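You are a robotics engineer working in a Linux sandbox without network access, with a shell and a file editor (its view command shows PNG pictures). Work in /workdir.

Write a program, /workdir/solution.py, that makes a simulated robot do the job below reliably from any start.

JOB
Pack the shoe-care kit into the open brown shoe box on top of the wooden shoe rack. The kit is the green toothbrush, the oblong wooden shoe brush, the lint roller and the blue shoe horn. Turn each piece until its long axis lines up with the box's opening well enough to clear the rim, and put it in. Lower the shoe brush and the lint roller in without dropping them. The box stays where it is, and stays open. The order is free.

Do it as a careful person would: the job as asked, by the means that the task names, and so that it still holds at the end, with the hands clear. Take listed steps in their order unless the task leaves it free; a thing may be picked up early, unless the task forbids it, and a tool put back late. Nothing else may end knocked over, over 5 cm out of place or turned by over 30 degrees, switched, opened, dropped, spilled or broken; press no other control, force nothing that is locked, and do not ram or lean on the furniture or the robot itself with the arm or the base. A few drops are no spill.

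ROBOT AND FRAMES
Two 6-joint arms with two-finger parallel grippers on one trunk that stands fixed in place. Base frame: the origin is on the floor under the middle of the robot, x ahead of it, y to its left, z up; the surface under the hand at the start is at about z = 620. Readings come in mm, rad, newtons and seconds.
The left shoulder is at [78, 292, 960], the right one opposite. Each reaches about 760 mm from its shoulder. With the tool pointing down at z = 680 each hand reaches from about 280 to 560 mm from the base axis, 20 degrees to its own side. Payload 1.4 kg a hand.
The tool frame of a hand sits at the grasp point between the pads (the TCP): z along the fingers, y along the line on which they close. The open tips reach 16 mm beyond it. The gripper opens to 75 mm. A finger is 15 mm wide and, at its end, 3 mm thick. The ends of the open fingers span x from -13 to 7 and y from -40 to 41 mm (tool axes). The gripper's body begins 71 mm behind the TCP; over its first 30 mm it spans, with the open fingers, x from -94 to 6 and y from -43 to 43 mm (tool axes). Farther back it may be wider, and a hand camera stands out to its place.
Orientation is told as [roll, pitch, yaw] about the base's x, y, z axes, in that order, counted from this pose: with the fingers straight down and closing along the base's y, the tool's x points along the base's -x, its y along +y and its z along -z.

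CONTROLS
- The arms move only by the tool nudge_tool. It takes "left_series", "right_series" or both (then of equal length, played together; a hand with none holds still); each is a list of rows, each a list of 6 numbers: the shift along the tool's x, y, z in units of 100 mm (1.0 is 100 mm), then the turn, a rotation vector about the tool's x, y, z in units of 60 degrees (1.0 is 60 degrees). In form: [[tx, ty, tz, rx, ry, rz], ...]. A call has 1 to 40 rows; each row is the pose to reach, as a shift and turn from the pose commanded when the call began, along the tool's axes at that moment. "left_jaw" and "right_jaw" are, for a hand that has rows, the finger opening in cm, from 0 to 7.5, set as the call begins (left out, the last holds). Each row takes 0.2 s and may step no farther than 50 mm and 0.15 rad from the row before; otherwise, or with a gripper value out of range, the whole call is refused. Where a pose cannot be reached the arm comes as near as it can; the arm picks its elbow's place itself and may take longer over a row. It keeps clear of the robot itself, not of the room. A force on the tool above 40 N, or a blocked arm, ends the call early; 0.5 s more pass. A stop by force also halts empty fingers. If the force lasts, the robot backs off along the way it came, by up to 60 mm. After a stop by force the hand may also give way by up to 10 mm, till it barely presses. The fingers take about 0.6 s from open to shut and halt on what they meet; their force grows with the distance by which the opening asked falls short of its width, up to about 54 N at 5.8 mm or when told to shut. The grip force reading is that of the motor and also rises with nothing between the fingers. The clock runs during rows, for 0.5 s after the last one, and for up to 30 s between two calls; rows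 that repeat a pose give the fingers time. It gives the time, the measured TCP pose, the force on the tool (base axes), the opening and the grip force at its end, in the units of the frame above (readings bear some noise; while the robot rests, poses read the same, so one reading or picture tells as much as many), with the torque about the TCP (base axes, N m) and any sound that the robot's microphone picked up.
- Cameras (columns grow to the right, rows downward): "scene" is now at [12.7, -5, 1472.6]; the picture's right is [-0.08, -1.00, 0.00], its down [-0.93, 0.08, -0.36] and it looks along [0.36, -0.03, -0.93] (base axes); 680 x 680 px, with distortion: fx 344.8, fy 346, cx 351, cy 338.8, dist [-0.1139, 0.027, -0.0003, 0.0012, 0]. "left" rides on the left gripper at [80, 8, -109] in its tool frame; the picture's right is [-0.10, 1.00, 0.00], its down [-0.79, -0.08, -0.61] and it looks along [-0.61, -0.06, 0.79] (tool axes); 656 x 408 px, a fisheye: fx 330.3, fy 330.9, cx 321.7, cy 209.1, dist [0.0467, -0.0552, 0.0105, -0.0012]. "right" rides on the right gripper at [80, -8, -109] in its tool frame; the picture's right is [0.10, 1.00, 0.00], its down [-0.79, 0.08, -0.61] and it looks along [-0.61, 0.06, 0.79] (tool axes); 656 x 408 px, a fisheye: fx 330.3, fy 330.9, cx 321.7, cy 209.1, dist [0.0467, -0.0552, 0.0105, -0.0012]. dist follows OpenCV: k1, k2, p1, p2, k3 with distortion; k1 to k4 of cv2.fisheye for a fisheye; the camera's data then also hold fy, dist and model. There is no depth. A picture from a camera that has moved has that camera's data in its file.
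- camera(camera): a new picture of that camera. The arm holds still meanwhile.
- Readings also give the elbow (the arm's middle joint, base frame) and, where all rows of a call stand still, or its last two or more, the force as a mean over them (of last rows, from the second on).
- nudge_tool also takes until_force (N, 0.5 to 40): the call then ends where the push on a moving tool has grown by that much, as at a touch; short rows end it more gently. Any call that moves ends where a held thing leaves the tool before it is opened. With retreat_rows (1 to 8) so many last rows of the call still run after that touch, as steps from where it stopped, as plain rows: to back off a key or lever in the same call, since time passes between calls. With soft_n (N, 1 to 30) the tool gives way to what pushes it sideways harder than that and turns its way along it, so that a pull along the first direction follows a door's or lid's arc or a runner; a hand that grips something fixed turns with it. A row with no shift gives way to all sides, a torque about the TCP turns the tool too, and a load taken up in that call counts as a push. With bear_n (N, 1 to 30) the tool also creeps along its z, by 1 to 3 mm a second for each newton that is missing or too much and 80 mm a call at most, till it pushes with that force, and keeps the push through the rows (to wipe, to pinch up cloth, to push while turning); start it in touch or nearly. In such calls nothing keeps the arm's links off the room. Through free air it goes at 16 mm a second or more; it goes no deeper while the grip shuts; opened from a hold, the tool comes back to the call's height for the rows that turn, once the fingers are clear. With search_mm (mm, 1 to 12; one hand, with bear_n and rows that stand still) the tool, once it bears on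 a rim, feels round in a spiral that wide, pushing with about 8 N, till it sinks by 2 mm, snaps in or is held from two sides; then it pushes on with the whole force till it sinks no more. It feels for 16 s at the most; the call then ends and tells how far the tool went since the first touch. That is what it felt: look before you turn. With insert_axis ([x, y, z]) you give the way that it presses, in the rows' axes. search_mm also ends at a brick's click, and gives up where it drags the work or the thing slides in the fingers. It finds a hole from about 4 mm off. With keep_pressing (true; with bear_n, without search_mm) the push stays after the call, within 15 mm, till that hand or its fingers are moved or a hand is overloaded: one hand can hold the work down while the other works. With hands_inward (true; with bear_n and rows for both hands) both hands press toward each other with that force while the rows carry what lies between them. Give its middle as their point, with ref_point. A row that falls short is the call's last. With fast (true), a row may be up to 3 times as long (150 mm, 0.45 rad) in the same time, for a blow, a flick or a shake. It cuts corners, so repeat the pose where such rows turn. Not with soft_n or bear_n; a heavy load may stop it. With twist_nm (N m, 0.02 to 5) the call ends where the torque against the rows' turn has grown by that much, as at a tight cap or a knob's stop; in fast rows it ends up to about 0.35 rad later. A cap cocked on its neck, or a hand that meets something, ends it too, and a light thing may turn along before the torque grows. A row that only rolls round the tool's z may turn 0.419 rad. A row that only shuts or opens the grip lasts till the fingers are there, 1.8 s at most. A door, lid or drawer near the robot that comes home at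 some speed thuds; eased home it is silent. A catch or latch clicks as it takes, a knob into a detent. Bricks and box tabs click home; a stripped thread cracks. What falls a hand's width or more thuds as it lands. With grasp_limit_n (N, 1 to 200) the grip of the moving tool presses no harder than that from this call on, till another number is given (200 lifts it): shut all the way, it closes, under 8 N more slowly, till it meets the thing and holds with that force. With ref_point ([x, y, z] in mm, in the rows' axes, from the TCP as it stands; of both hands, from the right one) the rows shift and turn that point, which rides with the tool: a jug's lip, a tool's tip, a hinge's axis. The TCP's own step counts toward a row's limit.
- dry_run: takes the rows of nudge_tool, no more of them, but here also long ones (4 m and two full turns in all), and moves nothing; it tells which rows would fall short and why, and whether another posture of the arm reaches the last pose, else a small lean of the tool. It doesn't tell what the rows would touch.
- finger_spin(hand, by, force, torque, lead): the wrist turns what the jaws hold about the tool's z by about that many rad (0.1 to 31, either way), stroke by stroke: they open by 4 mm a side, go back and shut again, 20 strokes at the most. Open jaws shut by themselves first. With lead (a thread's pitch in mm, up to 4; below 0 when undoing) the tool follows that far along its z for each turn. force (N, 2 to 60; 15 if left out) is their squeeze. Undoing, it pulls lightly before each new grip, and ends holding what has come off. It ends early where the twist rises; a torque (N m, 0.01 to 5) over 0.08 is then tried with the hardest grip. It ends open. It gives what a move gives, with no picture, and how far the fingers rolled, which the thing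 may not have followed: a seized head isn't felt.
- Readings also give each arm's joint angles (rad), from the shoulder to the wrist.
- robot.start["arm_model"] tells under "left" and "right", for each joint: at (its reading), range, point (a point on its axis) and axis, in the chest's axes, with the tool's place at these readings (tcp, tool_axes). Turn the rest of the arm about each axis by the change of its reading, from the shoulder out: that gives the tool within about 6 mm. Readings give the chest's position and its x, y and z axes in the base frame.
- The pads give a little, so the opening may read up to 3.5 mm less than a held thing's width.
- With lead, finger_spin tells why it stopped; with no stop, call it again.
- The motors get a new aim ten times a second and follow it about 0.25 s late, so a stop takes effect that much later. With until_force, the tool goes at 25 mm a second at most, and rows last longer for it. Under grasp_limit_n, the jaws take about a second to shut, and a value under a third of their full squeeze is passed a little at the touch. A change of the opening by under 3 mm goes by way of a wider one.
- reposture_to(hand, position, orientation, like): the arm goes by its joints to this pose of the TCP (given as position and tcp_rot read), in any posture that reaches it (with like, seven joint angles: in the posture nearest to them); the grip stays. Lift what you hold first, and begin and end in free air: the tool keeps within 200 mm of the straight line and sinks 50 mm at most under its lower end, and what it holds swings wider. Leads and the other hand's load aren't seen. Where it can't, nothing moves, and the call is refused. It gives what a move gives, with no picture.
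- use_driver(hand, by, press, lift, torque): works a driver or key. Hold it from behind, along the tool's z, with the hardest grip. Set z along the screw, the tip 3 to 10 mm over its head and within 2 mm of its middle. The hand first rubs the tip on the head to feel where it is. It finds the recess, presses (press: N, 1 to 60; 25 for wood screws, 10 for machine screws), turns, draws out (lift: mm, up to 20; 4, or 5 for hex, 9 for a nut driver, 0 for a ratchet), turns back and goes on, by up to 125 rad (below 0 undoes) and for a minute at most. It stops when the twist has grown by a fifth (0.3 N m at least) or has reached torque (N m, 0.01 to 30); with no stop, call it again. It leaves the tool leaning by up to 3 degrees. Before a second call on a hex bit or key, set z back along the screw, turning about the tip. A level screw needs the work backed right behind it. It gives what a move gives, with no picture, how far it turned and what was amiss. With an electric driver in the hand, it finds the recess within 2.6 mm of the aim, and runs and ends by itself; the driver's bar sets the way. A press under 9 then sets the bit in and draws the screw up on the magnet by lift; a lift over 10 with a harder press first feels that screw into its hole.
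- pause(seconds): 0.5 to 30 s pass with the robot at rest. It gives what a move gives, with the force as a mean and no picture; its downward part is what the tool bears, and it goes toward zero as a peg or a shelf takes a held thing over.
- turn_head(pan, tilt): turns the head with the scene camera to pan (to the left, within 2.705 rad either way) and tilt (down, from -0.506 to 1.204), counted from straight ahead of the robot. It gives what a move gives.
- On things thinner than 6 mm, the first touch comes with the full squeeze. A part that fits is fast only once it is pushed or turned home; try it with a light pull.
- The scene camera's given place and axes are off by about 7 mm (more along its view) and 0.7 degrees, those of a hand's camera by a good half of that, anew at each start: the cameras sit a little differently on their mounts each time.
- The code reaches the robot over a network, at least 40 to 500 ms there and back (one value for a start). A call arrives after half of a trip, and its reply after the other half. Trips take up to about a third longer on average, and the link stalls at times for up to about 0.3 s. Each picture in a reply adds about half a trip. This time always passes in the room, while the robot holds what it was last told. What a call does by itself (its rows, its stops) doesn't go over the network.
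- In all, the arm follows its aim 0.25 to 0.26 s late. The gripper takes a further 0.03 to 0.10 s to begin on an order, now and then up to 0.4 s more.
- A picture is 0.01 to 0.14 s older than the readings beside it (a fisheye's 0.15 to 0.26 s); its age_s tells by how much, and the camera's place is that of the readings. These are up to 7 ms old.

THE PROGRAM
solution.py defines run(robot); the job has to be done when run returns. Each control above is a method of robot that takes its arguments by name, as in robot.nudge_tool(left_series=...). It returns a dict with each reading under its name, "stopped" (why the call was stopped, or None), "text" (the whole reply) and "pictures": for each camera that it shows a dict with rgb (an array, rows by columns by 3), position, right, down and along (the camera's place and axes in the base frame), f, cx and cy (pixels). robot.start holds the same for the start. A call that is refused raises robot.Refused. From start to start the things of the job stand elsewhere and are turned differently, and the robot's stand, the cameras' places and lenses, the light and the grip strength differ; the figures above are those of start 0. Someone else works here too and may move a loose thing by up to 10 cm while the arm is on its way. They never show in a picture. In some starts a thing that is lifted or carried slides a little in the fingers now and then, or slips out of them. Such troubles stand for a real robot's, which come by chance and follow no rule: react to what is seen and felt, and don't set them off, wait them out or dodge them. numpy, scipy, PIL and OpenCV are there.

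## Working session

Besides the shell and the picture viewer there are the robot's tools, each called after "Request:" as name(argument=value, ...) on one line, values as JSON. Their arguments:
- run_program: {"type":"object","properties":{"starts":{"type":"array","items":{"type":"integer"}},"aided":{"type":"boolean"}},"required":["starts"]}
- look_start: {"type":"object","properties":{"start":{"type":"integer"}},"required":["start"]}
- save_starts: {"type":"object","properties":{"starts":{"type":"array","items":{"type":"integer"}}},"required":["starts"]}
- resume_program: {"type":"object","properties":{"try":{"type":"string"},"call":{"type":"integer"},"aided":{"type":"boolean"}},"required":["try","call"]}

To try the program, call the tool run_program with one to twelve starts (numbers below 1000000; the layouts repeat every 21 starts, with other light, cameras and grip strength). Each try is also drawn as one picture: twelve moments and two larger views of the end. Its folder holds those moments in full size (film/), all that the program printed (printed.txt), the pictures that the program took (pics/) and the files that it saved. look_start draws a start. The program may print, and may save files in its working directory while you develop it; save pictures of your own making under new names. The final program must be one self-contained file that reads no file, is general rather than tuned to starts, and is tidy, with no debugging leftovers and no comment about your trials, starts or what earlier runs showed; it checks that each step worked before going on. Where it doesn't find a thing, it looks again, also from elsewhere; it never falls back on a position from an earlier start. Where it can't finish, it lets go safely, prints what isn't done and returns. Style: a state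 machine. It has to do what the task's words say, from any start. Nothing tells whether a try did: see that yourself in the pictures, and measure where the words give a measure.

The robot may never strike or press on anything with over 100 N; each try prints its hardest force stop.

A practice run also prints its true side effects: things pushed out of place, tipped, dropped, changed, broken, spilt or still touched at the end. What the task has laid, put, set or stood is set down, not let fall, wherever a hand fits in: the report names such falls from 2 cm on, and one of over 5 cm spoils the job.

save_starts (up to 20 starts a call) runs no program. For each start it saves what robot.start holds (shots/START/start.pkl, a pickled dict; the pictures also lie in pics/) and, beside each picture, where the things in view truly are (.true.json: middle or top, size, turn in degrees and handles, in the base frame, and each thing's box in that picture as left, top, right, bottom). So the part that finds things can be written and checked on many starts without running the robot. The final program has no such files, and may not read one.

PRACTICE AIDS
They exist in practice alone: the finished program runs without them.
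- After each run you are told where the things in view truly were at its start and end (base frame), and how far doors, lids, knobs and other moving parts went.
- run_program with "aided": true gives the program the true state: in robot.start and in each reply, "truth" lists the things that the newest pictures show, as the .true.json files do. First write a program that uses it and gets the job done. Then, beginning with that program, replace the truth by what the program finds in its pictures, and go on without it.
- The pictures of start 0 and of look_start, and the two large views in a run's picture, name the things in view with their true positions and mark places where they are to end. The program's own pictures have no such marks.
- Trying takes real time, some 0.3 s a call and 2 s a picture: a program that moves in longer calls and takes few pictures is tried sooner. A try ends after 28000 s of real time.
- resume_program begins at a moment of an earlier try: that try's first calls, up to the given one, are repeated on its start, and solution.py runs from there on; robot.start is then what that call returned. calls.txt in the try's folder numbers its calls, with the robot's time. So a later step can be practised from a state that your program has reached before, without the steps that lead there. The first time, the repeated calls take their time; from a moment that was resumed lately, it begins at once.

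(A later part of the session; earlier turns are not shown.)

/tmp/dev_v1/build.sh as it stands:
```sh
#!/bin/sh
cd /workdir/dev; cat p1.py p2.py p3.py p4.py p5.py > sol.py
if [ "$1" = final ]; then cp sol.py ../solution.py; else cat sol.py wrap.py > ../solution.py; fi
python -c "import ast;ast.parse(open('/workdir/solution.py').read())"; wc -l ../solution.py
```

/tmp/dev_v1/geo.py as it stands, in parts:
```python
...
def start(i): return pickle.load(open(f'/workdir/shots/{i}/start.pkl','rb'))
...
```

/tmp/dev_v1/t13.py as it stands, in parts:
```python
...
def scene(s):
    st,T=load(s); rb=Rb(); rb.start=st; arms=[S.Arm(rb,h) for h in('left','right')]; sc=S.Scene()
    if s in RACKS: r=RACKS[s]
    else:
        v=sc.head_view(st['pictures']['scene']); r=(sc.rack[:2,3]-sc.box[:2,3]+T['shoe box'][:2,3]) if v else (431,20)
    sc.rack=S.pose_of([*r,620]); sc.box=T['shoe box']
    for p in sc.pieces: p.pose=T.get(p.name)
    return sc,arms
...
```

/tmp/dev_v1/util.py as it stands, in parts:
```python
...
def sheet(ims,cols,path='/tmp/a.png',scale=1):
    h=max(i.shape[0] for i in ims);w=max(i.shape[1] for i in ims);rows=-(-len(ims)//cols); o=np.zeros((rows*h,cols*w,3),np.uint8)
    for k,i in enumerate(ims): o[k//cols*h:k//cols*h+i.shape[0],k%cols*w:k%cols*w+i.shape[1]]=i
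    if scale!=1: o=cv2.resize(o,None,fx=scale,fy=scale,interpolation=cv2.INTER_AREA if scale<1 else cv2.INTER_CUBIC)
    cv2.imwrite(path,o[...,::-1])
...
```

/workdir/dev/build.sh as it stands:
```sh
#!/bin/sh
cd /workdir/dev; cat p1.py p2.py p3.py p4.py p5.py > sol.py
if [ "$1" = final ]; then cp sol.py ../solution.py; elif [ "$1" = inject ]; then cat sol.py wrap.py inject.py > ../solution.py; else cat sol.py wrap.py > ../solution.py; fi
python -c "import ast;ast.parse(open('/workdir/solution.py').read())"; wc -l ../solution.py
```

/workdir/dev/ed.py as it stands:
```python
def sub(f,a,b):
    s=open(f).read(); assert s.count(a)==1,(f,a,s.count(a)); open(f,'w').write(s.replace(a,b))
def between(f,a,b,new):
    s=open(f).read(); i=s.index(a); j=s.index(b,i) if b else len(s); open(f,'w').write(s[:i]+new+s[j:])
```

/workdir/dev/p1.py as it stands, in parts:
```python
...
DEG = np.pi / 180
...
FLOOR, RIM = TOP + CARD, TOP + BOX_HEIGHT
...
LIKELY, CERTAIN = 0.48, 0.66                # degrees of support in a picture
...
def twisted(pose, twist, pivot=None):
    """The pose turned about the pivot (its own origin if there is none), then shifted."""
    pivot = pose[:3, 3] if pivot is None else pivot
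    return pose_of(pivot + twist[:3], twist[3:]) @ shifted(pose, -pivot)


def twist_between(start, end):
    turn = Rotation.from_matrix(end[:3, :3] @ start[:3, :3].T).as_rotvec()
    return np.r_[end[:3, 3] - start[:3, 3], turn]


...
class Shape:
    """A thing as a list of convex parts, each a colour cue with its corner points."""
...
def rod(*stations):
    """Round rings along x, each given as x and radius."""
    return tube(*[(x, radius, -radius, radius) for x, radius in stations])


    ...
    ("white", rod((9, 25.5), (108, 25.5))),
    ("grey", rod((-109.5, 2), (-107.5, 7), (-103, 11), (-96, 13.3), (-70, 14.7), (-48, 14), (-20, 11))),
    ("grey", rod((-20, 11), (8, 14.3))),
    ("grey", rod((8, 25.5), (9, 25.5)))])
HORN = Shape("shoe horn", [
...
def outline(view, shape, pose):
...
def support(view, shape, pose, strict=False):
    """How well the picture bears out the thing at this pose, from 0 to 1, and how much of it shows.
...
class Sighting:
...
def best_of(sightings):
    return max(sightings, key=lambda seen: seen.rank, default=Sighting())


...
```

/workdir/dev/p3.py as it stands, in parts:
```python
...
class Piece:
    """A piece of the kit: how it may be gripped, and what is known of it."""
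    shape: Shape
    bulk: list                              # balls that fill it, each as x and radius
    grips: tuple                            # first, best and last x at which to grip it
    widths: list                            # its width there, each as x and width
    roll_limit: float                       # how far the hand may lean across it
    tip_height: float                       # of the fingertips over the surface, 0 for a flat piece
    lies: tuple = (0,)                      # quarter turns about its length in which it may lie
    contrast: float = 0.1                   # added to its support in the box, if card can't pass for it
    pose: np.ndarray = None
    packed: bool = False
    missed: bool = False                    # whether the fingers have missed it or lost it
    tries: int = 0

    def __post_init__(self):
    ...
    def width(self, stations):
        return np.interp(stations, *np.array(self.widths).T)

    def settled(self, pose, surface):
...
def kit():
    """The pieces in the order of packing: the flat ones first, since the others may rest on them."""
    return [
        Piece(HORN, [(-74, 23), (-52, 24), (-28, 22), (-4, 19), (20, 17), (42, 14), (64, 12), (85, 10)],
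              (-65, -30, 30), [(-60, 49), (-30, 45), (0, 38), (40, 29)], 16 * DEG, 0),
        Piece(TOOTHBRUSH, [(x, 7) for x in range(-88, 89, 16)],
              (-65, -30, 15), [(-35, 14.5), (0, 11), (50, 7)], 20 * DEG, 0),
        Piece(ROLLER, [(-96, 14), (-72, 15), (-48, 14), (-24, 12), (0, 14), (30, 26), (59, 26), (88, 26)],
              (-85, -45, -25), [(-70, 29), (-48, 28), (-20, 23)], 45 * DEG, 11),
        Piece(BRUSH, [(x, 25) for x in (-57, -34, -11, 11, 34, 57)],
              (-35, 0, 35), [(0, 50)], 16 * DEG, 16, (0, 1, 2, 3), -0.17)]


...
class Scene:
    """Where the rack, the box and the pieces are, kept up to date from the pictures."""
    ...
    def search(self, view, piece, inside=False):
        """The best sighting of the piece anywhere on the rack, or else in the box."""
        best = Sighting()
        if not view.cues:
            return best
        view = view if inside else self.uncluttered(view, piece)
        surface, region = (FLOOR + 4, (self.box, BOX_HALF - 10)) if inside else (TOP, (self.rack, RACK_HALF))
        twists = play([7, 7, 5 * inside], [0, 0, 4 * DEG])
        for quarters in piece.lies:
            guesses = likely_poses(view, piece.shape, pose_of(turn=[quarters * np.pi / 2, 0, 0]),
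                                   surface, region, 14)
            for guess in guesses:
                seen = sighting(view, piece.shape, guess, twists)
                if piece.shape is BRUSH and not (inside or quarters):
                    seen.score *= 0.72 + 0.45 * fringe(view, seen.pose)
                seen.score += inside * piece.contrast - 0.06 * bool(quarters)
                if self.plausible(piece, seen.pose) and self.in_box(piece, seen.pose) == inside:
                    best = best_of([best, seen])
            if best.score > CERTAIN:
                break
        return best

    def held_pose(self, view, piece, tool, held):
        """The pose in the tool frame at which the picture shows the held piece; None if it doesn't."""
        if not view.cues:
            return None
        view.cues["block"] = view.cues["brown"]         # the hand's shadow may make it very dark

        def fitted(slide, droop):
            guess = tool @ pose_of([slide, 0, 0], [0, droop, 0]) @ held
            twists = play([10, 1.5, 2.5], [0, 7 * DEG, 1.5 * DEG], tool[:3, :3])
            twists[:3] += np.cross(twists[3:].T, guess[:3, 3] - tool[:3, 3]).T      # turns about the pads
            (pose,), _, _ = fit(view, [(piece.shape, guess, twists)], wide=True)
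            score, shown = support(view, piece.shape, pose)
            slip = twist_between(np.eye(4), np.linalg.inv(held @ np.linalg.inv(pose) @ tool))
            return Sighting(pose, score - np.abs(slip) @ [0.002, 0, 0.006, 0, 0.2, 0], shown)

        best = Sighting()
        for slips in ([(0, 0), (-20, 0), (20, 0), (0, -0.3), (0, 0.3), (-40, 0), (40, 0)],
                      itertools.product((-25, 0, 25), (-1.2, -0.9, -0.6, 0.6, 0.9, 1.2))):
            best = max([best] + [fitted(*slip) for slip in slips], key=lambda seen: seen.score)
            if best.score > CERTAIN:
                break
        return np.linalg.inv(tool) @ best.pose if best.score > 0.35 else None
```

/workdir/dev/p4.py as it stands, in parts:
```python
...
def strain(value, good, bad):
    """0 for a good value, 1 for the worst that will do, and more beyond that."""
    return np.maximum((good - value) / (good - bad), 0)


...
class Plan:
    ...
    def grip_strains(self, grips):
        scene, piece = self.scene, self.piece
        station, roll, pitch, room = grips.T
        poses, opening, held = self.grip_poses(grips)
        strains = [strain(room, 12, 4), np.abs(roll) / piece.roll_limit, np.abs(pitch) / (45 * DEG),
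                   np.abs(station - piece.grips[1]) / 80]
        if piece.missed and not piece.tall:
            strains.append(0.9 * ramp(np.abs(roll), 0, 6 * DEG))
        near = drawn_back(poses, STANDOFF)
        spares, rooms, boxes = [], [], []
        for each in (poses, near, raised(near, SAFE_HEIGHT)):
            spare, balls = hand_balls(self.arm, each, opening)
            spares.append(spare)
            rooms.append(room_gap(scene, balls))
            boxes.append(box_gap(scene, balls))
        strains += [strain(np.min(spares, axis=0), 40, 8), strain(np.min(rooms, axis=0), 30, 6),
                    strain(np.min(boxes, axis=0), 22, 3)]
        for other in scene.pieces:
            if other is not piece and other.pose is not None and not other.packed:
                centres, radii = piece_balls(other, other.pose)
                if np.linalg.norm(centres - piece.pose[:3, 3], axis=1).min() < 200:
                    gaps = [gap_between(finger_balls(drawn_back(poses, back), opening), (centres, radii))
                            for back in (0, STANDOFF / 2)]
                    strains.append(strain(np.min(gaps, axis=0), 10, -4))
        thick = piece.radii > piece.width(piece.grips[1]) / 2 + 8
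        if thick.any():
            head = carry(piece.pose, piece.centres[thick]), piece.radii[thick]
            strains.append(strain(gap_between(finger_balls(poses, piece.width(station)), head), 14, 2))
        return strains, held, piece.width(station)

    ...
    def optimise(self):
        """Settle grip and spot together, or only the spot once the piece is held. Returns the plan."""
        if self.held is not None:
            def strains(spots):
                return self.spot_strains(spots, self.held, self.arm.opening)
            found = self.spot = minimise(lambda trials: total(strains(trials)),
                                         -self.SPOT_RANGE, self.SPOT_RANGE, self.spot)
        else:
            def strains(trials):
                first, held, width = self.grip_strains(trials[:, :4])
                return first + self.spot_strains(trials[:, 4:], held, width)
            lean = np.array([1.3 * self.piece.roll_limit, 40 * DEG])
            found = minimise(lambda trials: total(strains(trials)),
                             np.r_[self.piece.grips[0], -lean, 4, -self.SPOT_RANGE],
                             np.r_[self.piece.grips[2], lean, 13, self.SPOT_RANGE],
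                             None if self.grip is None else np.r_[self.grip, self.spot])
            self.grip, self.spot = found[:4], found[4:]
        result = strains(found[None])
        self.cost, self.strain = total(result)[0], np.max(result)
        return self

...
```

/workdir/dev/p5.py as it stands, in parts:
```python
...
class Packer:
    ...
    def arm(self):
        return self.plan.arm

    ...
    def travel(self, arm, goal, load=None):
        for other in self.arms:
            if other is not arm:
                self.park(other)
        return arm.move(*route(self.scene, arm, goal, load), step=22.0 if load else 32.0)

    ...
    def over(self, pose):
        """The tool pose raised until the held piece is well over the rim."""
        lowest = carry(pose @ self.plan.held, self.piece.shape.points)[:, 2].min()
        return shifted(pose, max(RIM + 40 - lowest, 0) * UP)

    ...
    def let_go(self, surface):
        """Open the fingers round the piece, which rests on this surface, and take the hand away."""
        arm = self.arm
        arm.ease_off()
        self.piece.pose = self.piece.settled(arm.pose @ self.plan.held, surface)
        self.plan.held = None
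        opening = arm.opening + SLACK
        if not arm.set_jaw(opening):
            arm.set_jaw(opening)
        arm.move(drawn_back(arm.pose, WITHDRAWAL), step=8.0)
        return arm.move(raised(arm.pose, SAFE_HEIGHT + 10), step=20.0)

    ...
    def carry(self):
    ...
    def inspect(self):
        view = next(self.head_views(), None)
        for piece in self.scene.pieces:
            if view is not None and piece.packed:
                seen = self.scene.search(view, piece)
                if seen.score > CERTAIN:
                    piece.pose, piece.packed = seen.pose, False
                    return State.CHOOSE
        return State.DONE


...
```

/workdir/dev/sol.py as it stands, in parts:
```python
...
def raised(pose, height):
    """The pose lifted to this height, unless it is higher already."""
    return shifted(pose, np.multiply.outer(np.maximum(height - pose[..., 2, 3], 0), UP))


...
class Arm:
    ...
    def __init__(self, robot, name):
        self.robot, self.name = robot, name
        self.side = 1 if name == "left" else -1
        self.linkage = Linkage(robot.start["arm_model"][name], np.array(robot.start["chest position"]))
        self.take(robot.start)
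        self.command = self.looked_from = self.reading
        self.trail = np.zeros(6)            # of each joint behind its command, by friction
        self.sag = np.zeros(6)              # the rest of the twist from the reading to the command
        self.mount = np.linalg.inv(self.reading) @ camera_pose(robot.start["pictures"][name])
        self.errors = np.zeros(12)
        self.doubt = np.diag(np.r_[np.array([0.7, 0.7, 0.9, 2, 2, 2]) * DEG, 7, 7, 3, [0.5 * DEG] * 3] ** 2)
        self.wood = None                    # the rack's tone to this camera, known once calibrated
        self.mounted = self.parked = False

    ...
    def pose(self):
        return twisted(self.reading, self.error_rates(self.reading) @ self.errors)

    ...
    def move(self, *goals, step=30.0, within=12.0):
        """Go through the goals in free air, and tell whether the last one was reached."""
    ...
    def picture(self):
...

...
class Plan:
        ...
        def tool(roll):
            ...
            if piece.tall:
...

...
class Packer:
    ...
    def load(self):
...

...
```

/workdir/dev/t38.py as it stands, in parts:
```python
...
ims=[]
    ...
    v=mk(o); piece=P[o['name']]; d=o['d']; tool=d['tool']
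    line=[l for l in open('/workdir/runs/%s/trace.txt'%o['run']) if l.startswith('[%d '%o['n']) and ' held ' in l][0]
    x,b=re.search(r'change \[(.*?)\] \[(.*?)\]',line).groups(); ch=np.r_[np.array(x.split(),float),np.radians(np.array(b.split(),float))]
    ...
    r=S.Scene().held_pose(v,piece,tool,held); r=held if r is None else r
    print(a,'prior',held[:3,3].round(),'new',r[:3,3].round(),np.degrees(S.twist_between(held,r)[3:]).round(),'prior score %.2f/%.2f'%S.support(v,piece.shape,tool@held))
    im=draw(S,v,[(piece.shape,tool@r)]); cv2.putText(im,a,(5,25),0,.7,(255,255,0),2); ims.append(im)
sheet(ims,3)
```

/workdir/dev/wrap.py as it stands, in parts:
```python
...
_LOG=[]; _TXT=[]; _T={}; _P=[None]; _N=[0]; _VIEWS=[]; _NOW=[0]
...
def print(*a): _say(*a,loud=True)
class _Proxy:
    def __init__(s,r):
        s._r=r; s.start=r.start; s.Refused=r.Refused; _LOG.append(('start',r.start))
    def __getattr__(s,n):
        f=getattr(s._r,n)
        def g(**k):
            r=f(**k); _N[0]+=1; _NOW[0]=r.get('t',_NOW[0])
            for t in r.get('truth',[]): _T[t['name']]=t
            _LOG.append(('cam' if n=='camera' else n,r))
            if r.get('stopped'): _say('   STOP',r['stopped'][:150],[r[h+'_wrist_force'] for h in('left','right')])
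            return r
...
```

```bash
cd /workdir/dev && cat > e4.py <<'EOF'
from ed import *
sub('p3.py','''    widths: list                            # its width there, each as x and width
    roll_limit: float                       # how far the hand may lean across it
''','''    sections: list                          # each as x, width and how far the hand may lean across it
''')
sub('p3.py','''        return np.interp(stations, *np.array(self.widths).T)
''','''        return np.interp(stations, *np.array(self.sections).T[[0, 1]])

    def roll_limit(self, stations):
        return np.interp(stations, *np.array(self.sections).T[[0, 2]])
''')
sub('p3.py','(-65, -30, 30), [(-60, 49), (-30, 45), (0, 38), (40, 29)], 16 * DEG, 0),',
 '(-65, -35, 30), [(-60, 49, 0.21), (-30, 45, 0.175), (0, 38, 0.13), (40, 29, 0.09)], 0),')
sub('p3.py','[(-35, 14.5), (0, 11), (50, 7)], 20 * DEG, 0),','[(-35, 14.5, 0.33), (0, 11, 0.33), (50, 7, 0.33)], 0),')
sub('p3.py','[(-70, 29), (-48, 28), (-20, 23)], 45 * DEG, 11),','[(-70, 29, 0.78), (-48, 28, 0.78), (-20, 23, 0.78)], 11),')
sub('p3.py','[(0, 50)], 16 * DEG, 16,','[(0, 50, 0.28)], 16,')
sub('p4.py','''        strains = [strain(room, 12, 4), np.abs(roll) / piece.roll_limit, np.abs(pitch) / (45 * DEG),
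                   np.abs(station - piece.grips[1]) / 80]''','''        strains = [strain(room, 12, 4), np.abs(station - piece.grips[1]) / 80,
                   np.abs(roll) / piece.roll_limit(station), np.abs(pitch) / (45 * DEG)]''')
sub('p4.py','lean = np.array([1.3 * self.piece.roll_limit, 40 * DEG])','lean = np.array([1.15 * self.piece.roll_limit(self.piece.grips[0]), 40 * DEG])')
sub('p3.py','''        best = Sighting()
        for slips in ([(0, 0), (-20, 0), (20, 0), (0, -0.3), (0, 0.3), (-40, 0), (40, 0)],
                      itertools.product((-25, 0, 25), (-1.2, -0.9, -0.6, 0.6, 0.9, 1.2))):
''','''        best, down = Sighting(), -np.sign(carry(held, piece.middle)[0, 0])     # the way its weight turns it
        for slips in ([(0, 0), (-20, 0), (20, 0), (0, -0.3), (0, 0.3), (-40, 0), (40, 0)],
                      itertools.product((-20, 0, 20), down * np.array([-0.6, 0.3, 0.55, 0.8, 1.05, 1.3, 1.55]))):
''')
sub('p3.py','''            return Sighting(pose, score - np.abs(slip) @ [0.002, 0, 0.006, 0, 0.2, 0], shown)''',
'''            return Sighting(pose, score - min(np.abs(slip) @ [0.002, 0, 0.006, 0, 0.2, 0], 0.2), shown)''')
sub('p5.py','''        arm = self.arm
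        if arm.pose[2, 3] > RIM:
            self.travel(arm, self.over(self.origin), self.load)
''','''        arm = self.arm
        if arm.pose[2, 3] > RIM:
            overhang = np.linalg.norm(carry(self.plan.held, self.piece.shape.points), axis=1).max()
            arm.move(raised(arm.pose, RIM + 15 + overhang), step=14.0)      # clear however it may hang
            self.travel(arm, raised(self.origin, RIM + 15 + overhang), self.load)
''')
sub('p5.py','''                if seen.score > CERTAIN:
                    piece.pose, piece.packed = seen.pose, False''','''                if seen.score > CERTAIN and seen.score > self.scene.search(view, piece, inside=True).score:
                    piece.pose, piece.packed = seen.pose, False''')
EOF
python e4.py && ./build.sh && python t25.py >/dev/null && python t37.py | grep -v "012_start10\|013_start34" | cut -c1-150; python t38.py 015_start44:119 015_start44:126 013_start32:118
```

```text
1711 ../solution.py
shoe horn 196 mean [ 1.2 -2.3  2.8] sd [14.  21.2 14.9] none 3 time 0.2
    012_start18 37  [-13.  -4.   4.] tilt 7 slope 1 true 3 0.87/0.52 was [-12.  -4.   3.]
    012_start18 46  [-14.  -3.   2.] tilt 5 slope 0 true 3 0.88/0.53 was [-13.  -3.   1.]
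    015_start42 44  [10. -0.  0.] tilt 8 slope -1 true 12 0.89/0.46 was [10. -0.  0.]
toothbrush 196 mean [-1.9 -0.2  2.8] sd [3.1 1.7 2.1] none 0 time 0.3
    011_start13 115  [-9.  1.  5.] tilt 8 slope -1 true 14 0.89/0.52 was [-9.  1.  5.]
    011_start13 123  [-9.  2.  5.] tilt 8 slope -0 true 14 0.90/0.51 was [-10.   2.   5.]
    013_start26 149  [-4. -2. 10.] tilt 9 slope -1 true 175 0.88/0.50 was [-5. -2. 11.]
    013_start26 158  [-4. -2.  9.] tilt 6 slope -0 true 173 0.85/0.50 was [-3. -2.  9.]
    013_start27 147  [-1. -0. 10.] tilt 9 slope 1 true 176 0.91/0.41 was [-2. -1.  9.]
    015_start30 141  [-0. -1.  9.] tilt 8 slope 1 true 175 0.85/0.48 was [-1. -1.  9.]
lint roller 197 mean [-1.8 -0.5  1.6] sd [ 4.5  2.1 13.4] none 0 time 0.3
    010_start0 99  [-9.  3.  4.] tilt 1 slope -0 true 1 0.83/0.20 was [-10.   2.  -0.]
    010_start1 90  [-8.  0. 10.] tilt 11 slope -4 true 5 0.74/0.20 was [-8.  0. 12.]
    011_start17 86  [ -3.  -1. -11.] tilt 13 slope -13 true 2 0.73/0.28 was [-3. -1.  1.]
    012_start22 130  [ -4.  -1. -11.] tilt 14 slope -12 true 1 0.71/0.26 was [ -4.  -1. -10.]
    012_start22 140  [-6. -1. -9.] tilt 11 slope -5 true 6 0.74/0.26 was [-6. -1. -9.]
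    013_start29 157  [ -4.  -2. -10.] tilt 7 slope -2 true 34 0.68/0.29 was [ -4.  -2. -10.]
    013_start30 186  [-10.   3.   3.] tilt 5 slope -3 true 10 0.65/0.16 was [ 17.   3. -76.]
    013_start30 188  [ 14.   2. -68.] tilt 47 slope -47 true 9 0.41/0.41 was [ 18.   3. -74.]
    013_start35 186  [ -7.   0. -10.] tilt 12 slope -8 true 2 0.71/0.28 was [ -8.   0. -10.]
    014_start123405 130  [-5. -0. -9.] tilt 10 slope -10 true 1 0.71/0.28 was [-5. -0.  0.]
    015_start30 179  [ -6.  -1. -10.] tilt 12 slope -12 true 1 0.74/0.27 was [-6. -1. -9.]
    015_start44 119  [-12.  -6. -59.] tilt 89 slope -81 true 92 0.62/0.71 was [ 4. -4. 63.]
    015_start44 124  [ -9.  -5. -61.] tilt 90 slope -78 true 95 0.66/0.74 was [-2. -3. 57.]
    015_start44 126  [-4. -4. 59.] tilt 10 slope -2 true 92 0.52/0.20 was [-2. -4. 61.]
    015_start44 131  [-16.  -5.  49.] tilt 15 slope -13 true 91 0.54/0.23 was [-3. -3. 62.]
    015_start44 133  [-14.  -3. -61.] tilt 87 slope -80 true 91 0.69/0.73 was [-17.  -4.  50.]
    015_start44 139  [-13. -10.  54.] tilt 13 slope -8 true 82 0.47/0.18 was [-4. -7. 69.]
    015_start44 141  [-14.  -3. -63.] tilt 87 slope -79 true 90 0.66/0.74 was [-5. -2. 63.]
    015_start44 146  [-8. -3. 60.] tilt 10 slope -4 true 92 0.51/0.20 was [-7. -3. 60.]
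    015_start48 133  [-11.  -2.   6.] tilt 6 slope -1 true 5 0.84/0.43 was [-11.  -2.   6.]
shoe brush 188 mean [-2.9  0.6  3.6] sd [12.9  1.9  1.3] none 0 time 0.2
    013_start27 250  [ 2.  1. 10.] tilt 2 slope 2 true 4 0.90/0.40 was [ 2.  2. 11.]
    013_start32 164  [-7. 12.  2.] tilt 1 slope -0 true 1 0.86/0.44 was [-7. 12.  3.]
015_start44:119 prior [-45.   0.  -1.] new [13. -2. 47.] [ 1. 88. -1.] prior score 0.28/0.22
015_start44:126 prior [-48.   0.  -2.] new [-48.   0.  -2.] [-0.  2. -0.] prior score 0.49/0.20
013_start32:118 prior [34. -0. -5.] new [38.  2.  8.] [  0. -18.   2.] prior score 0.19/0.43
```

View /tmp/a.png

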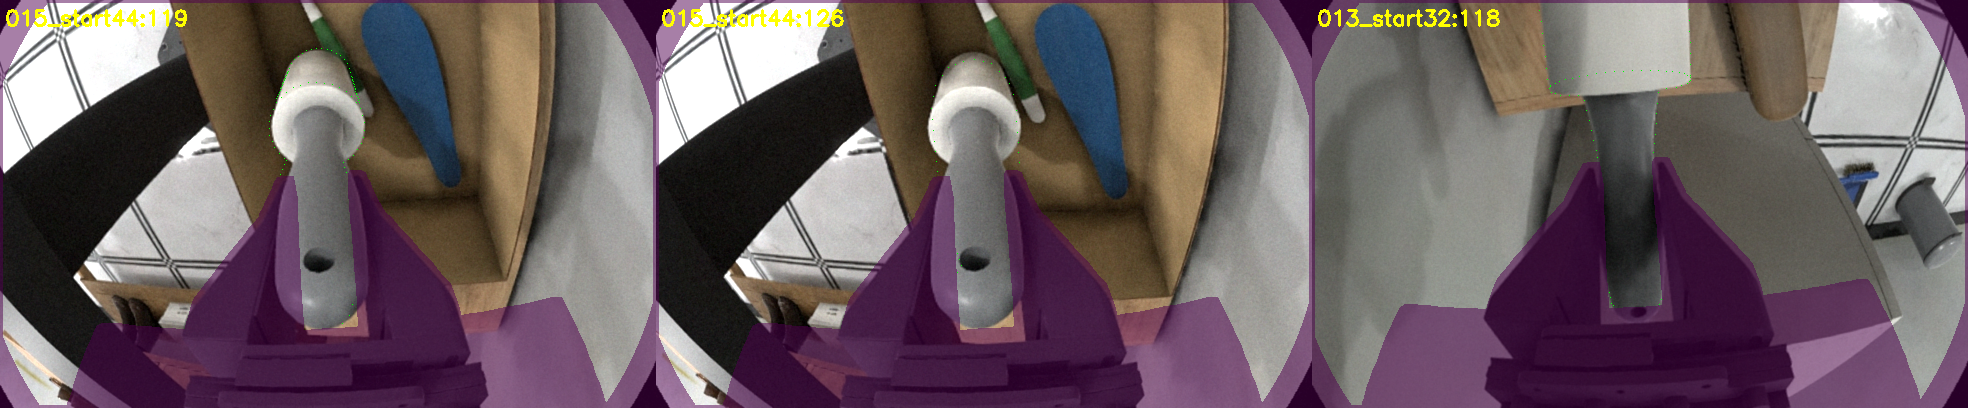

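```bash
cd /workdir/dev && python - <<'EOF'
from ed import *
sub('p3.py','best = max([best] + [fitted(*slip) for slip in slips], key=lambda seen: seen.score)','best = best_of([best] + [fitted(*slip) for slip in slips])')
EOF
./build.sh && python t37.py | grep -v "012_start10\|013_start34" | cut -c1-150 | sed -n '/^lint/,$p'; cat > t41.py <<'EOF'
import glob,re,sys,numpy as np
for f in sorted(sum((glob.glob('/workdir/runs/%s_*/trace.txt'%r) for r in sys.argv[1:]),[])):
    k=0
    for l in open(f):
        if l.rstrip().endswith('LIFT'): k=0
        m=re.search(r'held (.*?) +(NONE )?change \[(.*?)\] \[(.*?)\]',l)
        if m:
            k+=1; a=np.array(m[3].split(),float); b=np.array(m[4].split(),float)
            if m[2] or (k>1 and (abs(a[0])>5 or abs(b[1])>6)) or abs(a[0])>12 or abs(b[1])>9: print(f.split('/')[-2],k,l.strip()[:170])
EOF
python t41.py 010 011 012 014
```

```text
1711 ../solution.py
lint roller 197 mean [-1.9 -0.5 -0.8] sd [ 4.8  2.  13.9] none 0 time 0.3
    010_start0 99  [-9.  3.  4.] tilt 1 slope -0 true 1 0.83/0.20 was [-10.   2.  -0.]
    010_start1 90  [-8.  0. 10.] tilt 11 slope -4 true 5 0.74/0.20 was [-8.  0. 12.]
    011_start17 86  [ -3.  -1. -11.] tilt 13 slope -13 true 2 0.73/0.28 was [-3. -1.  1.]
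    012_start22 130  [ -4.  -1. -10.] tilt 14 slope -12 true 1 0.71/0.26 was [ -4.  -1. -10.]
    012_start22 140  [-6. -1. -9.] tilt 11 slope -5 true 6 0.74/0.26 was [-6. -1. -9.]
    013_start21 115  [-7. -2. -9.] tilt 13 slope -4 true 13 0.79/0.28 was [-7. -2. -9.]
    013_start29 149  [ -5.  -2. -12.] tilt 7 slope -4 true 33 0.76/0.29 was [ -5.  -2. -11.]
    013_start29 157  [ -4.  -2. -10.] tilt 7 slope -2 true 34 0.68/0.29 was [ -4.  -2. -10.]
    013_start30 186  [-10.   3.   3.] tilt 5 slope -3 true 10 0.65/0.16 was [ 17.   3. -76.]
    013_start30 188  [ 14.   2. -68.] tilt 47 slope -47 true 9 0.41/0.41 was [ 18.   3. -74.]
    013_start35 186  [ -7.   0. -10.] tilt 12 slope -8 true 2 0.71/0.28 was [ -8.   0. -10.]
    014_start123405 130  [-5. -0. -9.] tilt 10 slope -10 true 1 0.71/0.28 was [-5. -0.  0.]
    015_start30 179  [ -6.  -1. -10.] tilt 12 slope -12 true 1 0.74/0.27 was [-6. -1. -9.]
    015_start44 119  [-12.  -6. -59.] tilt 89 slope -81 true 92 0.62/0.71 was [ 4. -4. 63.]
    015_start44 124  [ -9.  -5. -61.] tilt 90 slope -78 true 95 0.66/0.74 was [-2. -3. 57.]
    015_start44 126  [-11.  -5. -60.] tilt 88 slope -78 true 92 0.63/0.74 was [-2. -4. 61.]
    015_start44 131  [-11.  -3. -60.] tilt 88 slope -80 true 91 0.68/0.73 was [-3. -3. 62.]
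    015_start44 133  [-14.  -3. -61.] tilt 87 slope -80 true 91 0.69/0.73 was [-17.  -4.  50.]
    015_start44 139  [-22.  -8. -60.] tilt 77 slope -72 true 82 0.58/0.73 was [-4. -7. 69.]
    015_start44 141  [-14.  -3. -63.] tilt 87 slope -79 true 90 0.66/0.74 was [-5. -2. 63.]
    015_start44 146  [-14.  -4. -62.] tilt 86 slope -78 true 92 0.60/0.75 was [-7. -3. 60.]
    015_start48 133  [-11.  -2.   6.] tilt 6 slope -1 true 5 0.84/0.43 was [-11.  -2.   6.]
shoe brush 188 mean [-2.8  0.6  3.6] sd [12.5  1.9  1.3] none 0 time 0.2
    013_start27 250  [ 2.  1. 10.] tilt 2 slope 2 true 4 0.90/0.40 was [ 2.  2. 11.]
    013_start32 164  [-7. 12.  2.] tilt 1 slope -0 true 1 0.86/0.44 was [-7. 12.  3.]
011_start9 2 [88 t152]   held lint roller  change [3.2 0.8 6.7] [ 0.   6.6 -0.1] 0.78/0.27 [431  50 804  12] truth [442.0, 57.0, 810.0] 12.0 tilt 8
012_start10 1 [179 t234]   held shoe brush  change [54.3  0.4  8.5] [-0.   1.6  0.3] 0.70/0.43 [366 199 798  54] truth [404.0, 233.0, 793.0] 54.0 tilt 1
012_start10 2 [181 t238]   held shoe brush  change [7.9 0.3 1. ] [ 0.  -2.7 -0.4] 0.73/0.39 [435 -83 802  73] truth [460.0, -33.0, 804.0] 73.0 tilt 9
012_start13 2 [134 t215]   held lint roller  change [ 3.3 -0.   9.9] [-0.1  8.9  0.3] 0.81/0.27 [441  34 794  -3] truth [453.0, 36.0, 803.0] -2.0 tilt 16
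012_start22 1 [130 t178]   held lint roller  change [ 4.4 -0.5  7.7] [ 0.  13.2 -0. ] 0.71/0.26 [474 320 788 -98] truth [467.0, 315.0, 797.0] -99.0 tilt 1
014_start1001 1 [133 t192]   held lint roller  change [ 3.5 -0.5  7. ] [ 0.  10.7  0.1] 0.77/0.26 [497 241 789 -78] truth [476.0, 239.0, 796.0] -79.0 tilt 1
```

```bash
cd /workdir/dev && cat > t42.py <<'EOF'
import re,sys,time; from t26 import *
P={p.name:p for p in S.kit()}
ims=[]
for a in sys.argv[1:]:
    run,n=a.split(':'); o=[o for o in H if o['run']==run and o['n']==int(n)][0]
    v=mk(o); piece=P[o['name']]; d=o['d']; tool=d['tool']
    line=[l for l in open('/workdir/runs/%s/trace.txt'%o['run']) if l.startswith('[%d '%o['n']) and ' held ' in l][0]
    x,b=re.search(r'change \[(.*?)\] \[(.*?)\]',line).groups(); ch=np.r_[np.array(x.split(),float),np.radians(np.array(b.split(),float))]
    est=np.linalg.inv(tool)@d['items'][o['name']]; held=S.twisted(est,-ch)
    r=S.Scene().held_pose(v,piece,tool,held); r=held if r is None else r
    print(a,'prior',held[:3,3].round(),'new',r[:3,3].round(),np.degrees(S.twist_between(held,r)[3:]).round(),'prior score %.2f/%.2f'%S.support(v,piece.shape,tool@held),'new %.2f/%.2f'%S.support(v,piece.shape,tool@r))
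    im=v.picture['rgb']; im=np.clip(im*105./im.mean(),0,255).astype(np.uint8)[0:340,220:440]; im=cv2.resize(im,None,fx=2.5,fy=2.5,interpolation=cv2.INTER_CUBIC)
    for p,c in((held,(255,0,0)),(r,(0,255,0))):
        for u in S.outline(v,piece.shape,tool@p).pixels: cv2.circle(im,(int((u[0]-220+.5)*2.5),int((u[1]+.5)*2.5)),2,c,-1)
    cv2.putText(im,a,(5,25),0,.7,(255,255,0),2); ims.append(im)
sheet(ims,4)
EOF
python t42.py 011_start17:86 012_start22:130 014_start123405:130 014_start1001:133
```

```text
011_start17:86 prior [-42.  -0.   4.] new [-37.  -1.  13.] [ 0. 12. -0.] prior score 0.43/0.21 new 0.73/0.28
012_start22:130 prior [-45.   0.   3.] new [-41.  -0.  10.] [ 0. 13. -0.] prior score 0.44/0.22 new 0.71/0.26
014_start123405:130 prior [-46.  -0.   3.] new [-42.  -1.  12.] [ 0. 11.  1.] prior score 0.70/0.25 new 0.71/0.28
014_start1001:133 prior [-45.   0.   2.] new [-41.  -0.   9.] [ 0. 11.  0.] prior score 0.51/0.21 new 0.77/0.25
```

View /tmp/a.png

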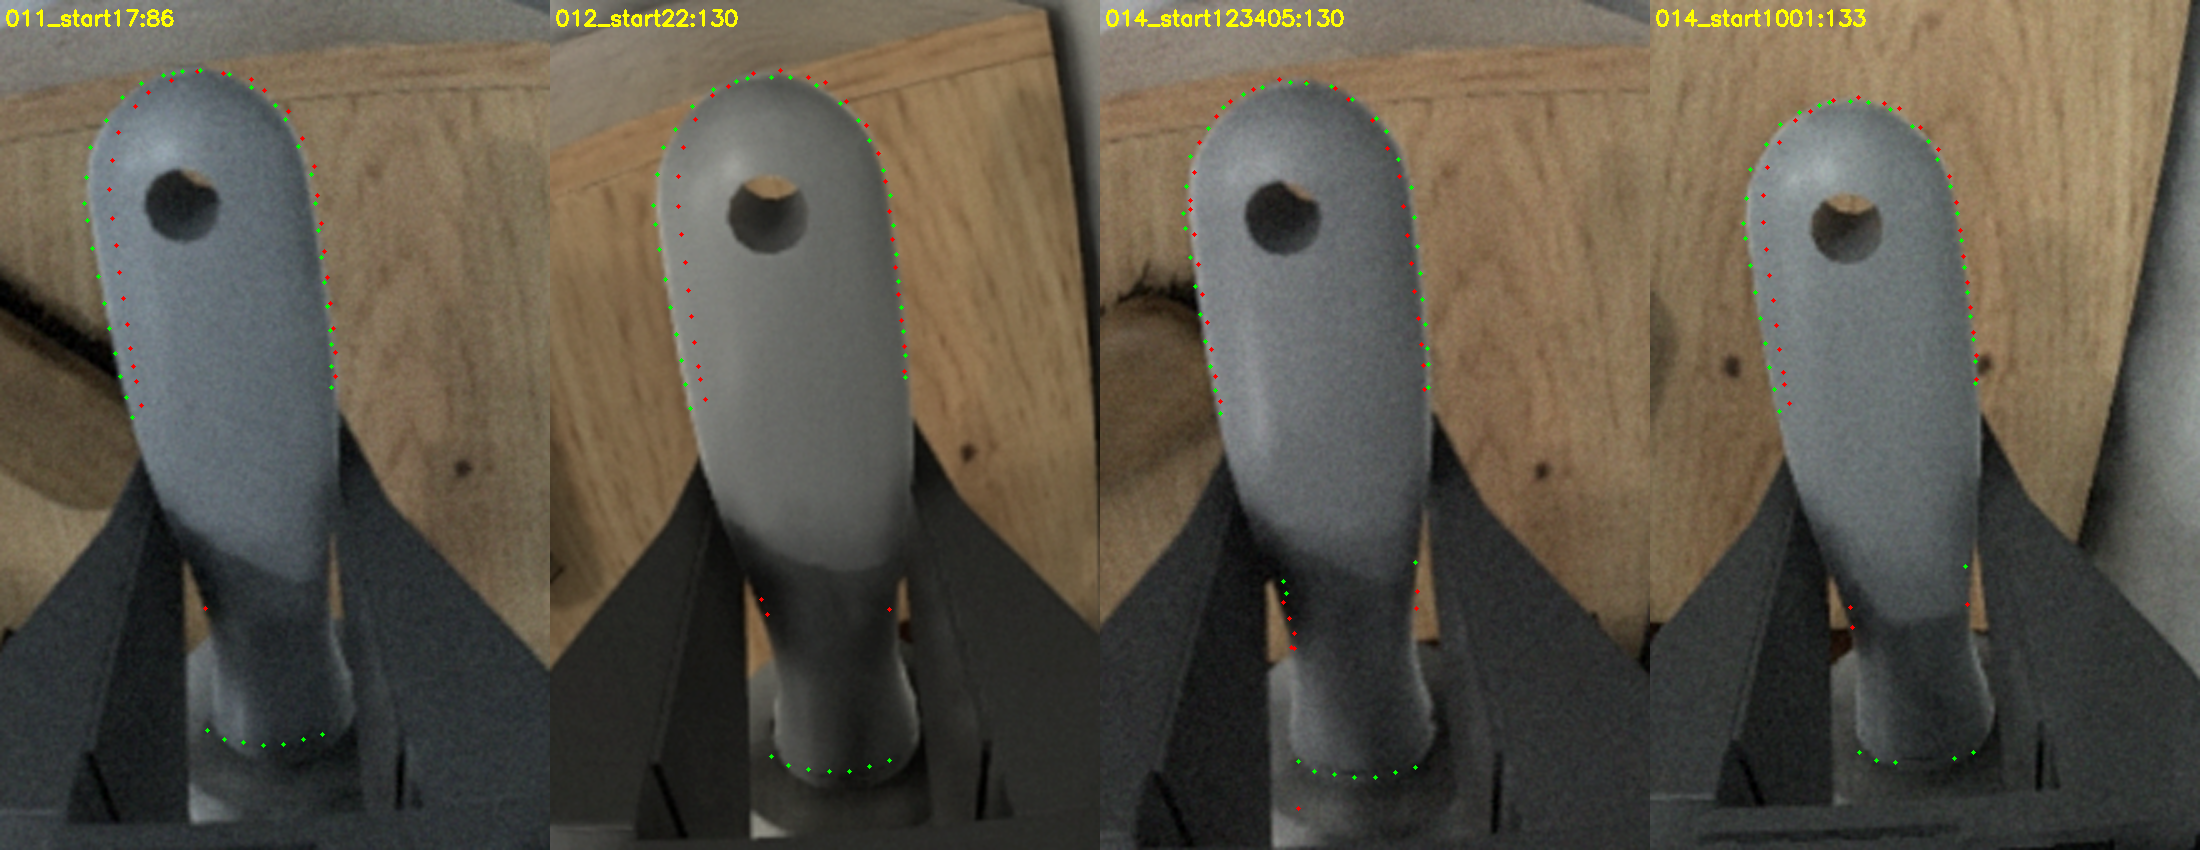

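```bash
cd /workdir/dev && cat > t43.py <<'EOF'
import re,sys,time; from t26 import *
from multiprocessing import Pool
P={p.name:p for p in S.kit()}
first={}
for o in H:
    if o['name']=='lint roller' and o['run'][:3] in('010','011','012','014'): first.setdefault(o['run'],o)
O=[o for o in first.values() if o['ttilt'] is not None]
def shape(k,disc):
    parts=[("white",S.rod((9,25.5),(108,25.5))),
      ("grey",S.rod((-109.5,2*k),(-107.5,7*k),(-103,11*k),(-96,13.3*k),(-70,14.7*k),(-48,14*(1+k)/2),(-20,11))),("grey",S.rod((-20,11),(8.5,14.3)))]
    if disc: parts.append(("grey",S.rod((8,25.5),(9,25.5))))
    return S.Shape('lint roller',parts)
def job(a):
    piece=P['lint roller']; piece.shape=shape(*a); res=[]
    for o in O:
        v=mk(o); d=o['d']; tool=d['tool']
        line=[l for l in open('/workdir/runs/%s/trace.txt'%o['run']) if l.startswith('[%d '%o['n']) and ' held ' in l][0]
        x,b=re.search(r'change \[(.*?)\] \[(.*?)\]',line).groups(); ch=np.r_[np.array(x.split(),float),np.radians(np.array(b.split(),float))]
        est=np.linalg.inv(tool)@d['items'][o['name']]; held=S.twisted(est,-ch)
        r=S.Scene().held_pose(v,piece,tool,held); q=tool@r
        res.append((np.degrees(np.arcsin(q[2,0])),S.support(v,piece.shape,q)[0],held[0,3]<0,S.twist_between(held,r)[2]))
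    res=np.array(res); 
    return a,[('handle' if s else 'head',(res[:,2]==s).sum(),'slope %.1f sd %.1f max %.0f'%(res[res[:,2]==s,0].mean(),res[res[:,2]==s,0].std(),abs(res[res[:,2]==s,0]).max()),'score %.2f'%res[res[:,2]==s,1].mean(),'dz %.1f'%res[res[:,2]==s,3].mean()) for s in(1,0)]
if __name__=='__main__':
    cv2.setNumThreads(1)
    with Pool(2) as p:
        for a,r in p.map(job,[(1,1),(1,0),(1.05,0),(1.09,0),(1.13,0),(1.09,1)]): print(a,*[' '.join(map(str,x)) for x in r],sep=' | ')
EOF
python t43.py
```

```text
(1, 1) | handle 17 slope -5.6 sd 4.2 max 13 score 0.75 dz 1.7 | head 23 slope 1.1 sd 0.8 max 2 score 0.73 dz -1.9
(1, 0) | handle 17 slope -3.0 sd 3.5 max 12 score 0.71 dz -1.4 | head 23 slope 1.0 sd 0.8 max 2 score 0.74 dz -1.9
(1.05, 0) | handle 17 slope 0.5 sd 2.4 max 7 score 0.72 dz -2.3 | head 23 slope 1.4 sd 0.8 max 2 score 0.74 dz -1.7
(1.09, 0) | handle 17 slope 3.3 sd 2.9 max 11 score 0.72 dz -2.8 | head 23 slope 1.6 sd 0.8 max 3 score 0.74 dz -1.6
(1.13, 0) | handle 17 slope 6.1 sd 4.5 max 21 score 0.73 dz -3.4 | head 23 slope 1.9 sd 0.9 max 3 score 0.73 dz -1.4
(1.09, 1) | handle 17 slope 2.0 sd 2.4 max 6 score 0.77 dz -1.0 | head 23 slope 1.6 sd 0.8 max 3 score 0.73 dz -1.6
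```

```bash
cd /workdir/dev && python - <<'EOF'
from ed import *
sub('p1.py','''    ("grey", rod((-109.5, 2), (-107.5, 7), (-103, 11), (-96, 13.3), (-70, 14.7), (-48, 14), (-20, 11))),
    ("grey", rod((-20, 11), (8, 14.3))),
    ("grey", rod((8, 25.5), (9, 25.5)))])''','''    ("grey", rod((-109.5, 2), (-107.5, 7.4), (-103, 11.6), (-96, 14), (-70, 15.4), (-48, 14.4), (-20, 11))),
    ("grey", rod((-20, 11), (8.5, 14.3)))])''')
sub('wrap.py','''        s._r=r; s.start=r.start; s.Refused=r.Refused; _LOG.append(('start',r.start))
''','''        s._r=r; s.start=r.start; s.Refused=r.Refused
        if 'arm_model' not in r.start or 'left' not in r.start['pictures'] or 'right' not in r.start['pictures']:
            _b.print('RESUMED',[k for k in('arm_model','chest position') if k in r.start])
            pics={h:r.camera(camera=h)['pictures'][h] for h in('left','right','scene')}
            s.start={**r.start,'pictures':pics}
            if 'arm_model' not in s.start: s.start['arm_model']=_MODEL
        _LOG.append(('start',s.start))
''')
import pickle,json
m=pickle.load(open('../runs/015_start34/log.pkl','rb'))[0][1]['arm_model']
import numpy as np
open('wrap.py','a').write('_MODEL='+json.dumps(m,default=lambda a:np.asarray(a).tolist())+'\n')
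EOF
./build.sh; sed -n 55,62p ../runs/015_start34/calls.txt | cut -c1-150
```

```text
1717 ../solution.py
55 74.4 s nudge_tool
56 75.8 s nudge_tool
57 79.5 s nudge_tool
58 80.6 s turn_head
59 80.7 s camera
60 85.0 s nudge_tool
61 88.5 s nudge_tool
62 88.6 s camera
```

Request:
resume_program(try="015_start34", call=57, aided=true)

```text
start 34: the program crashed; ended at 80 s after 0 calls; force stops 0; side effects: none; picture: runs/016_start34/film.png
truly, at the start (base frame, mm): shoe brush middle [366.0, 377.0, 641.0], turned 76.0 degrees; shoe box middle [426.0, 55.0, 678.0], turned 3.0 degrees; lint roller middle [496.0, 339.0, 646.0], turned -99.0 degrees; shoe horn middle [335.0, -205.0, 628.0], turned 25.0 degrees; toothbrush middle [498.0, -150.0, 628.0], turned 42.0 degrees
truly, at the end (base frame, mm): shoe brush middle [366.0, 377.0, 641.0], turned 76.0 degrees; shoe box middle [426.0, 55.0, 678.0], turned 3.0 degrees; lint roller middle [496.0, 339.0, 646.0], turned -99.0 degrees; shoe horn middle [477.0, -83.0, 628.0], turned -83.0 degrees; toothbrush middle [498.0, -150.0, 628.0], turned 42.0 degrees; bunch of keys middle [342.0, 790.0, 803.0], turned -60.0 degrees
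, line 88, in _run_code
          ~~~~~~~~~~~~~~^^^^^^^^^^^^^^^
  File "<frozen runpy>", line 294, in run_path
  File "<frozen runpy>", line 98, in _run_module_code
  File "<frozen runpy>", line 88, in _run_code
  File "solution.py", line 1717, in <module>
    _MODEL={"left": {"at": [0.27576, 0.22375, 0.0, 1.52297, 1.39382, 1.56294, 0.27506], "range": [[-2.58309, 3.01942], [-1.53589, 2.05949], [0.0, 0.0], [0.03491, 3.05433], [-1.53589, 1.53589], [0.03491, 3.10669], [-2.05949, 2.05949]], "point": [[60.0, 300.0, -40.9], [79.2, 294.5, 0.0], [79.2, 294.5, 0.0], [135.6, 278.6, 257.4], [377.8, 210.0, 273.6], [415.9, 199.3, 199.6], [377.9, 209.8, 164.3]], "axis": [[0.0, 0.0, -1.0], [0.2723, 0.9622, 0.0], [0.0, 0.0, 0.0], [0.2723, 0.9622, 0.0], [0.2723, 0.9622, 0.0], [0.9622, -0.2723, 0.0009], [0.0013, 0.0078, 1.0]], "slides": [false, false, false, false, false, false, false], "tcp": [333.7, 208.8, 33.4], "tool_axes": [[-1.0, 0.0008, 0.0013], [0.0008, 1.0, -0.0078], [-0.0013, -0.0078, -1.0]]}, "right": {"at": [0.71995, 0.19268, 0.0, 1.50779, 1.43536, 1.56312, 0.71908], "range": [[-2.58309, 3.01942], [-1.53589, 2.05949], [0.0, 0.0], [0.03491, 3.05433], [-1.53589, 1.53589], [0.03491, 3.10669], [-2.05949, 2.05949]], "point": [[60.0, -300.0, -40.9], [75.0, -286.8, 0.0], [75.0, -286.8, 0.0], [113.0, -253.5, 259.1], [301.5, -88.2, 286.9], [331.6, -61.9, 213.2], [301.8, -87.6, 177.6]], "axis": [[0.0, 0.0, 1.0], [-0.6593, 0.7519, 0.0], [0.0, 0.0, 0.0], [-0.6593, 0.7519, 0.0], [-0.6593, 0.7519, 0.0], [-0.7519, -0.6593, -0.0058], [-0.0007, 0.0097, -1.0]], "slides": [false, false, false, false, false, false, false], "tcp": [257.7, -86.4, 46.7], "tool_axes": [[-1.0, -0.0009, 0.0007], [-0.0009, 1.0, 0.0097], [-0.0007, 0.0097, -1.0]]}}
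                                                                                                                                                                                                                                                                                                                                                                                                                                                                                                                                                                                               ^^^^^
NameError: name 'false' is not defined. Did you mean: 'False'?
```

```bash
cd /workdir/dev && sed -i '/^_MODEL=/s/false/False/g' wrap.py && ./build.sh
```

```text
1717 ../solution.py
```

Request:
resume_program(try="015_start34", call=57, aided=true)

```text
start 34: the program ran to its end; ended at 335 s after 204 calls; force stops 0; side effects: none; picture: runs/017_start34/film.png
truly, at the start (base frame, mm): shoe brush middle [366.0, 377.0, 641.0], turned 76.0 degrees; shoe box middle [426.0, 55.0, 678.0], turned 3.0 degrees; lint roller middle [496.0, 339.0, 646.0], turned -99.0 degrees; shoe horn middle [335.0, -205.0, 628.0], turned 25.0 degrees; toothbrush middle [498.0, -150.0, 628.0], turned 42.0 degrees
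truly, at the end (base frame, mm): shoe brush middle [424.0, 39.0, 651.0], turned 14.0 degrees; shoe box middle [428.0, 56.0, 678.0], turned 3.0 degrees; lint roller middle [405.0, 119.0, 650.0], turned -171.0 degrees; shoe horn middle [462.0, 98.0, 635.0], turned -73.0 degrees; toothbrush middle [466.0, 16.0, 632.0], turned 2.0 degrees
RESUMED ['arm_model', 'chest position']
The kit is packed.
surv choo | horn OK |brush OK |oller OK |brush OK insp calls 201 t 334.6 real 281
```

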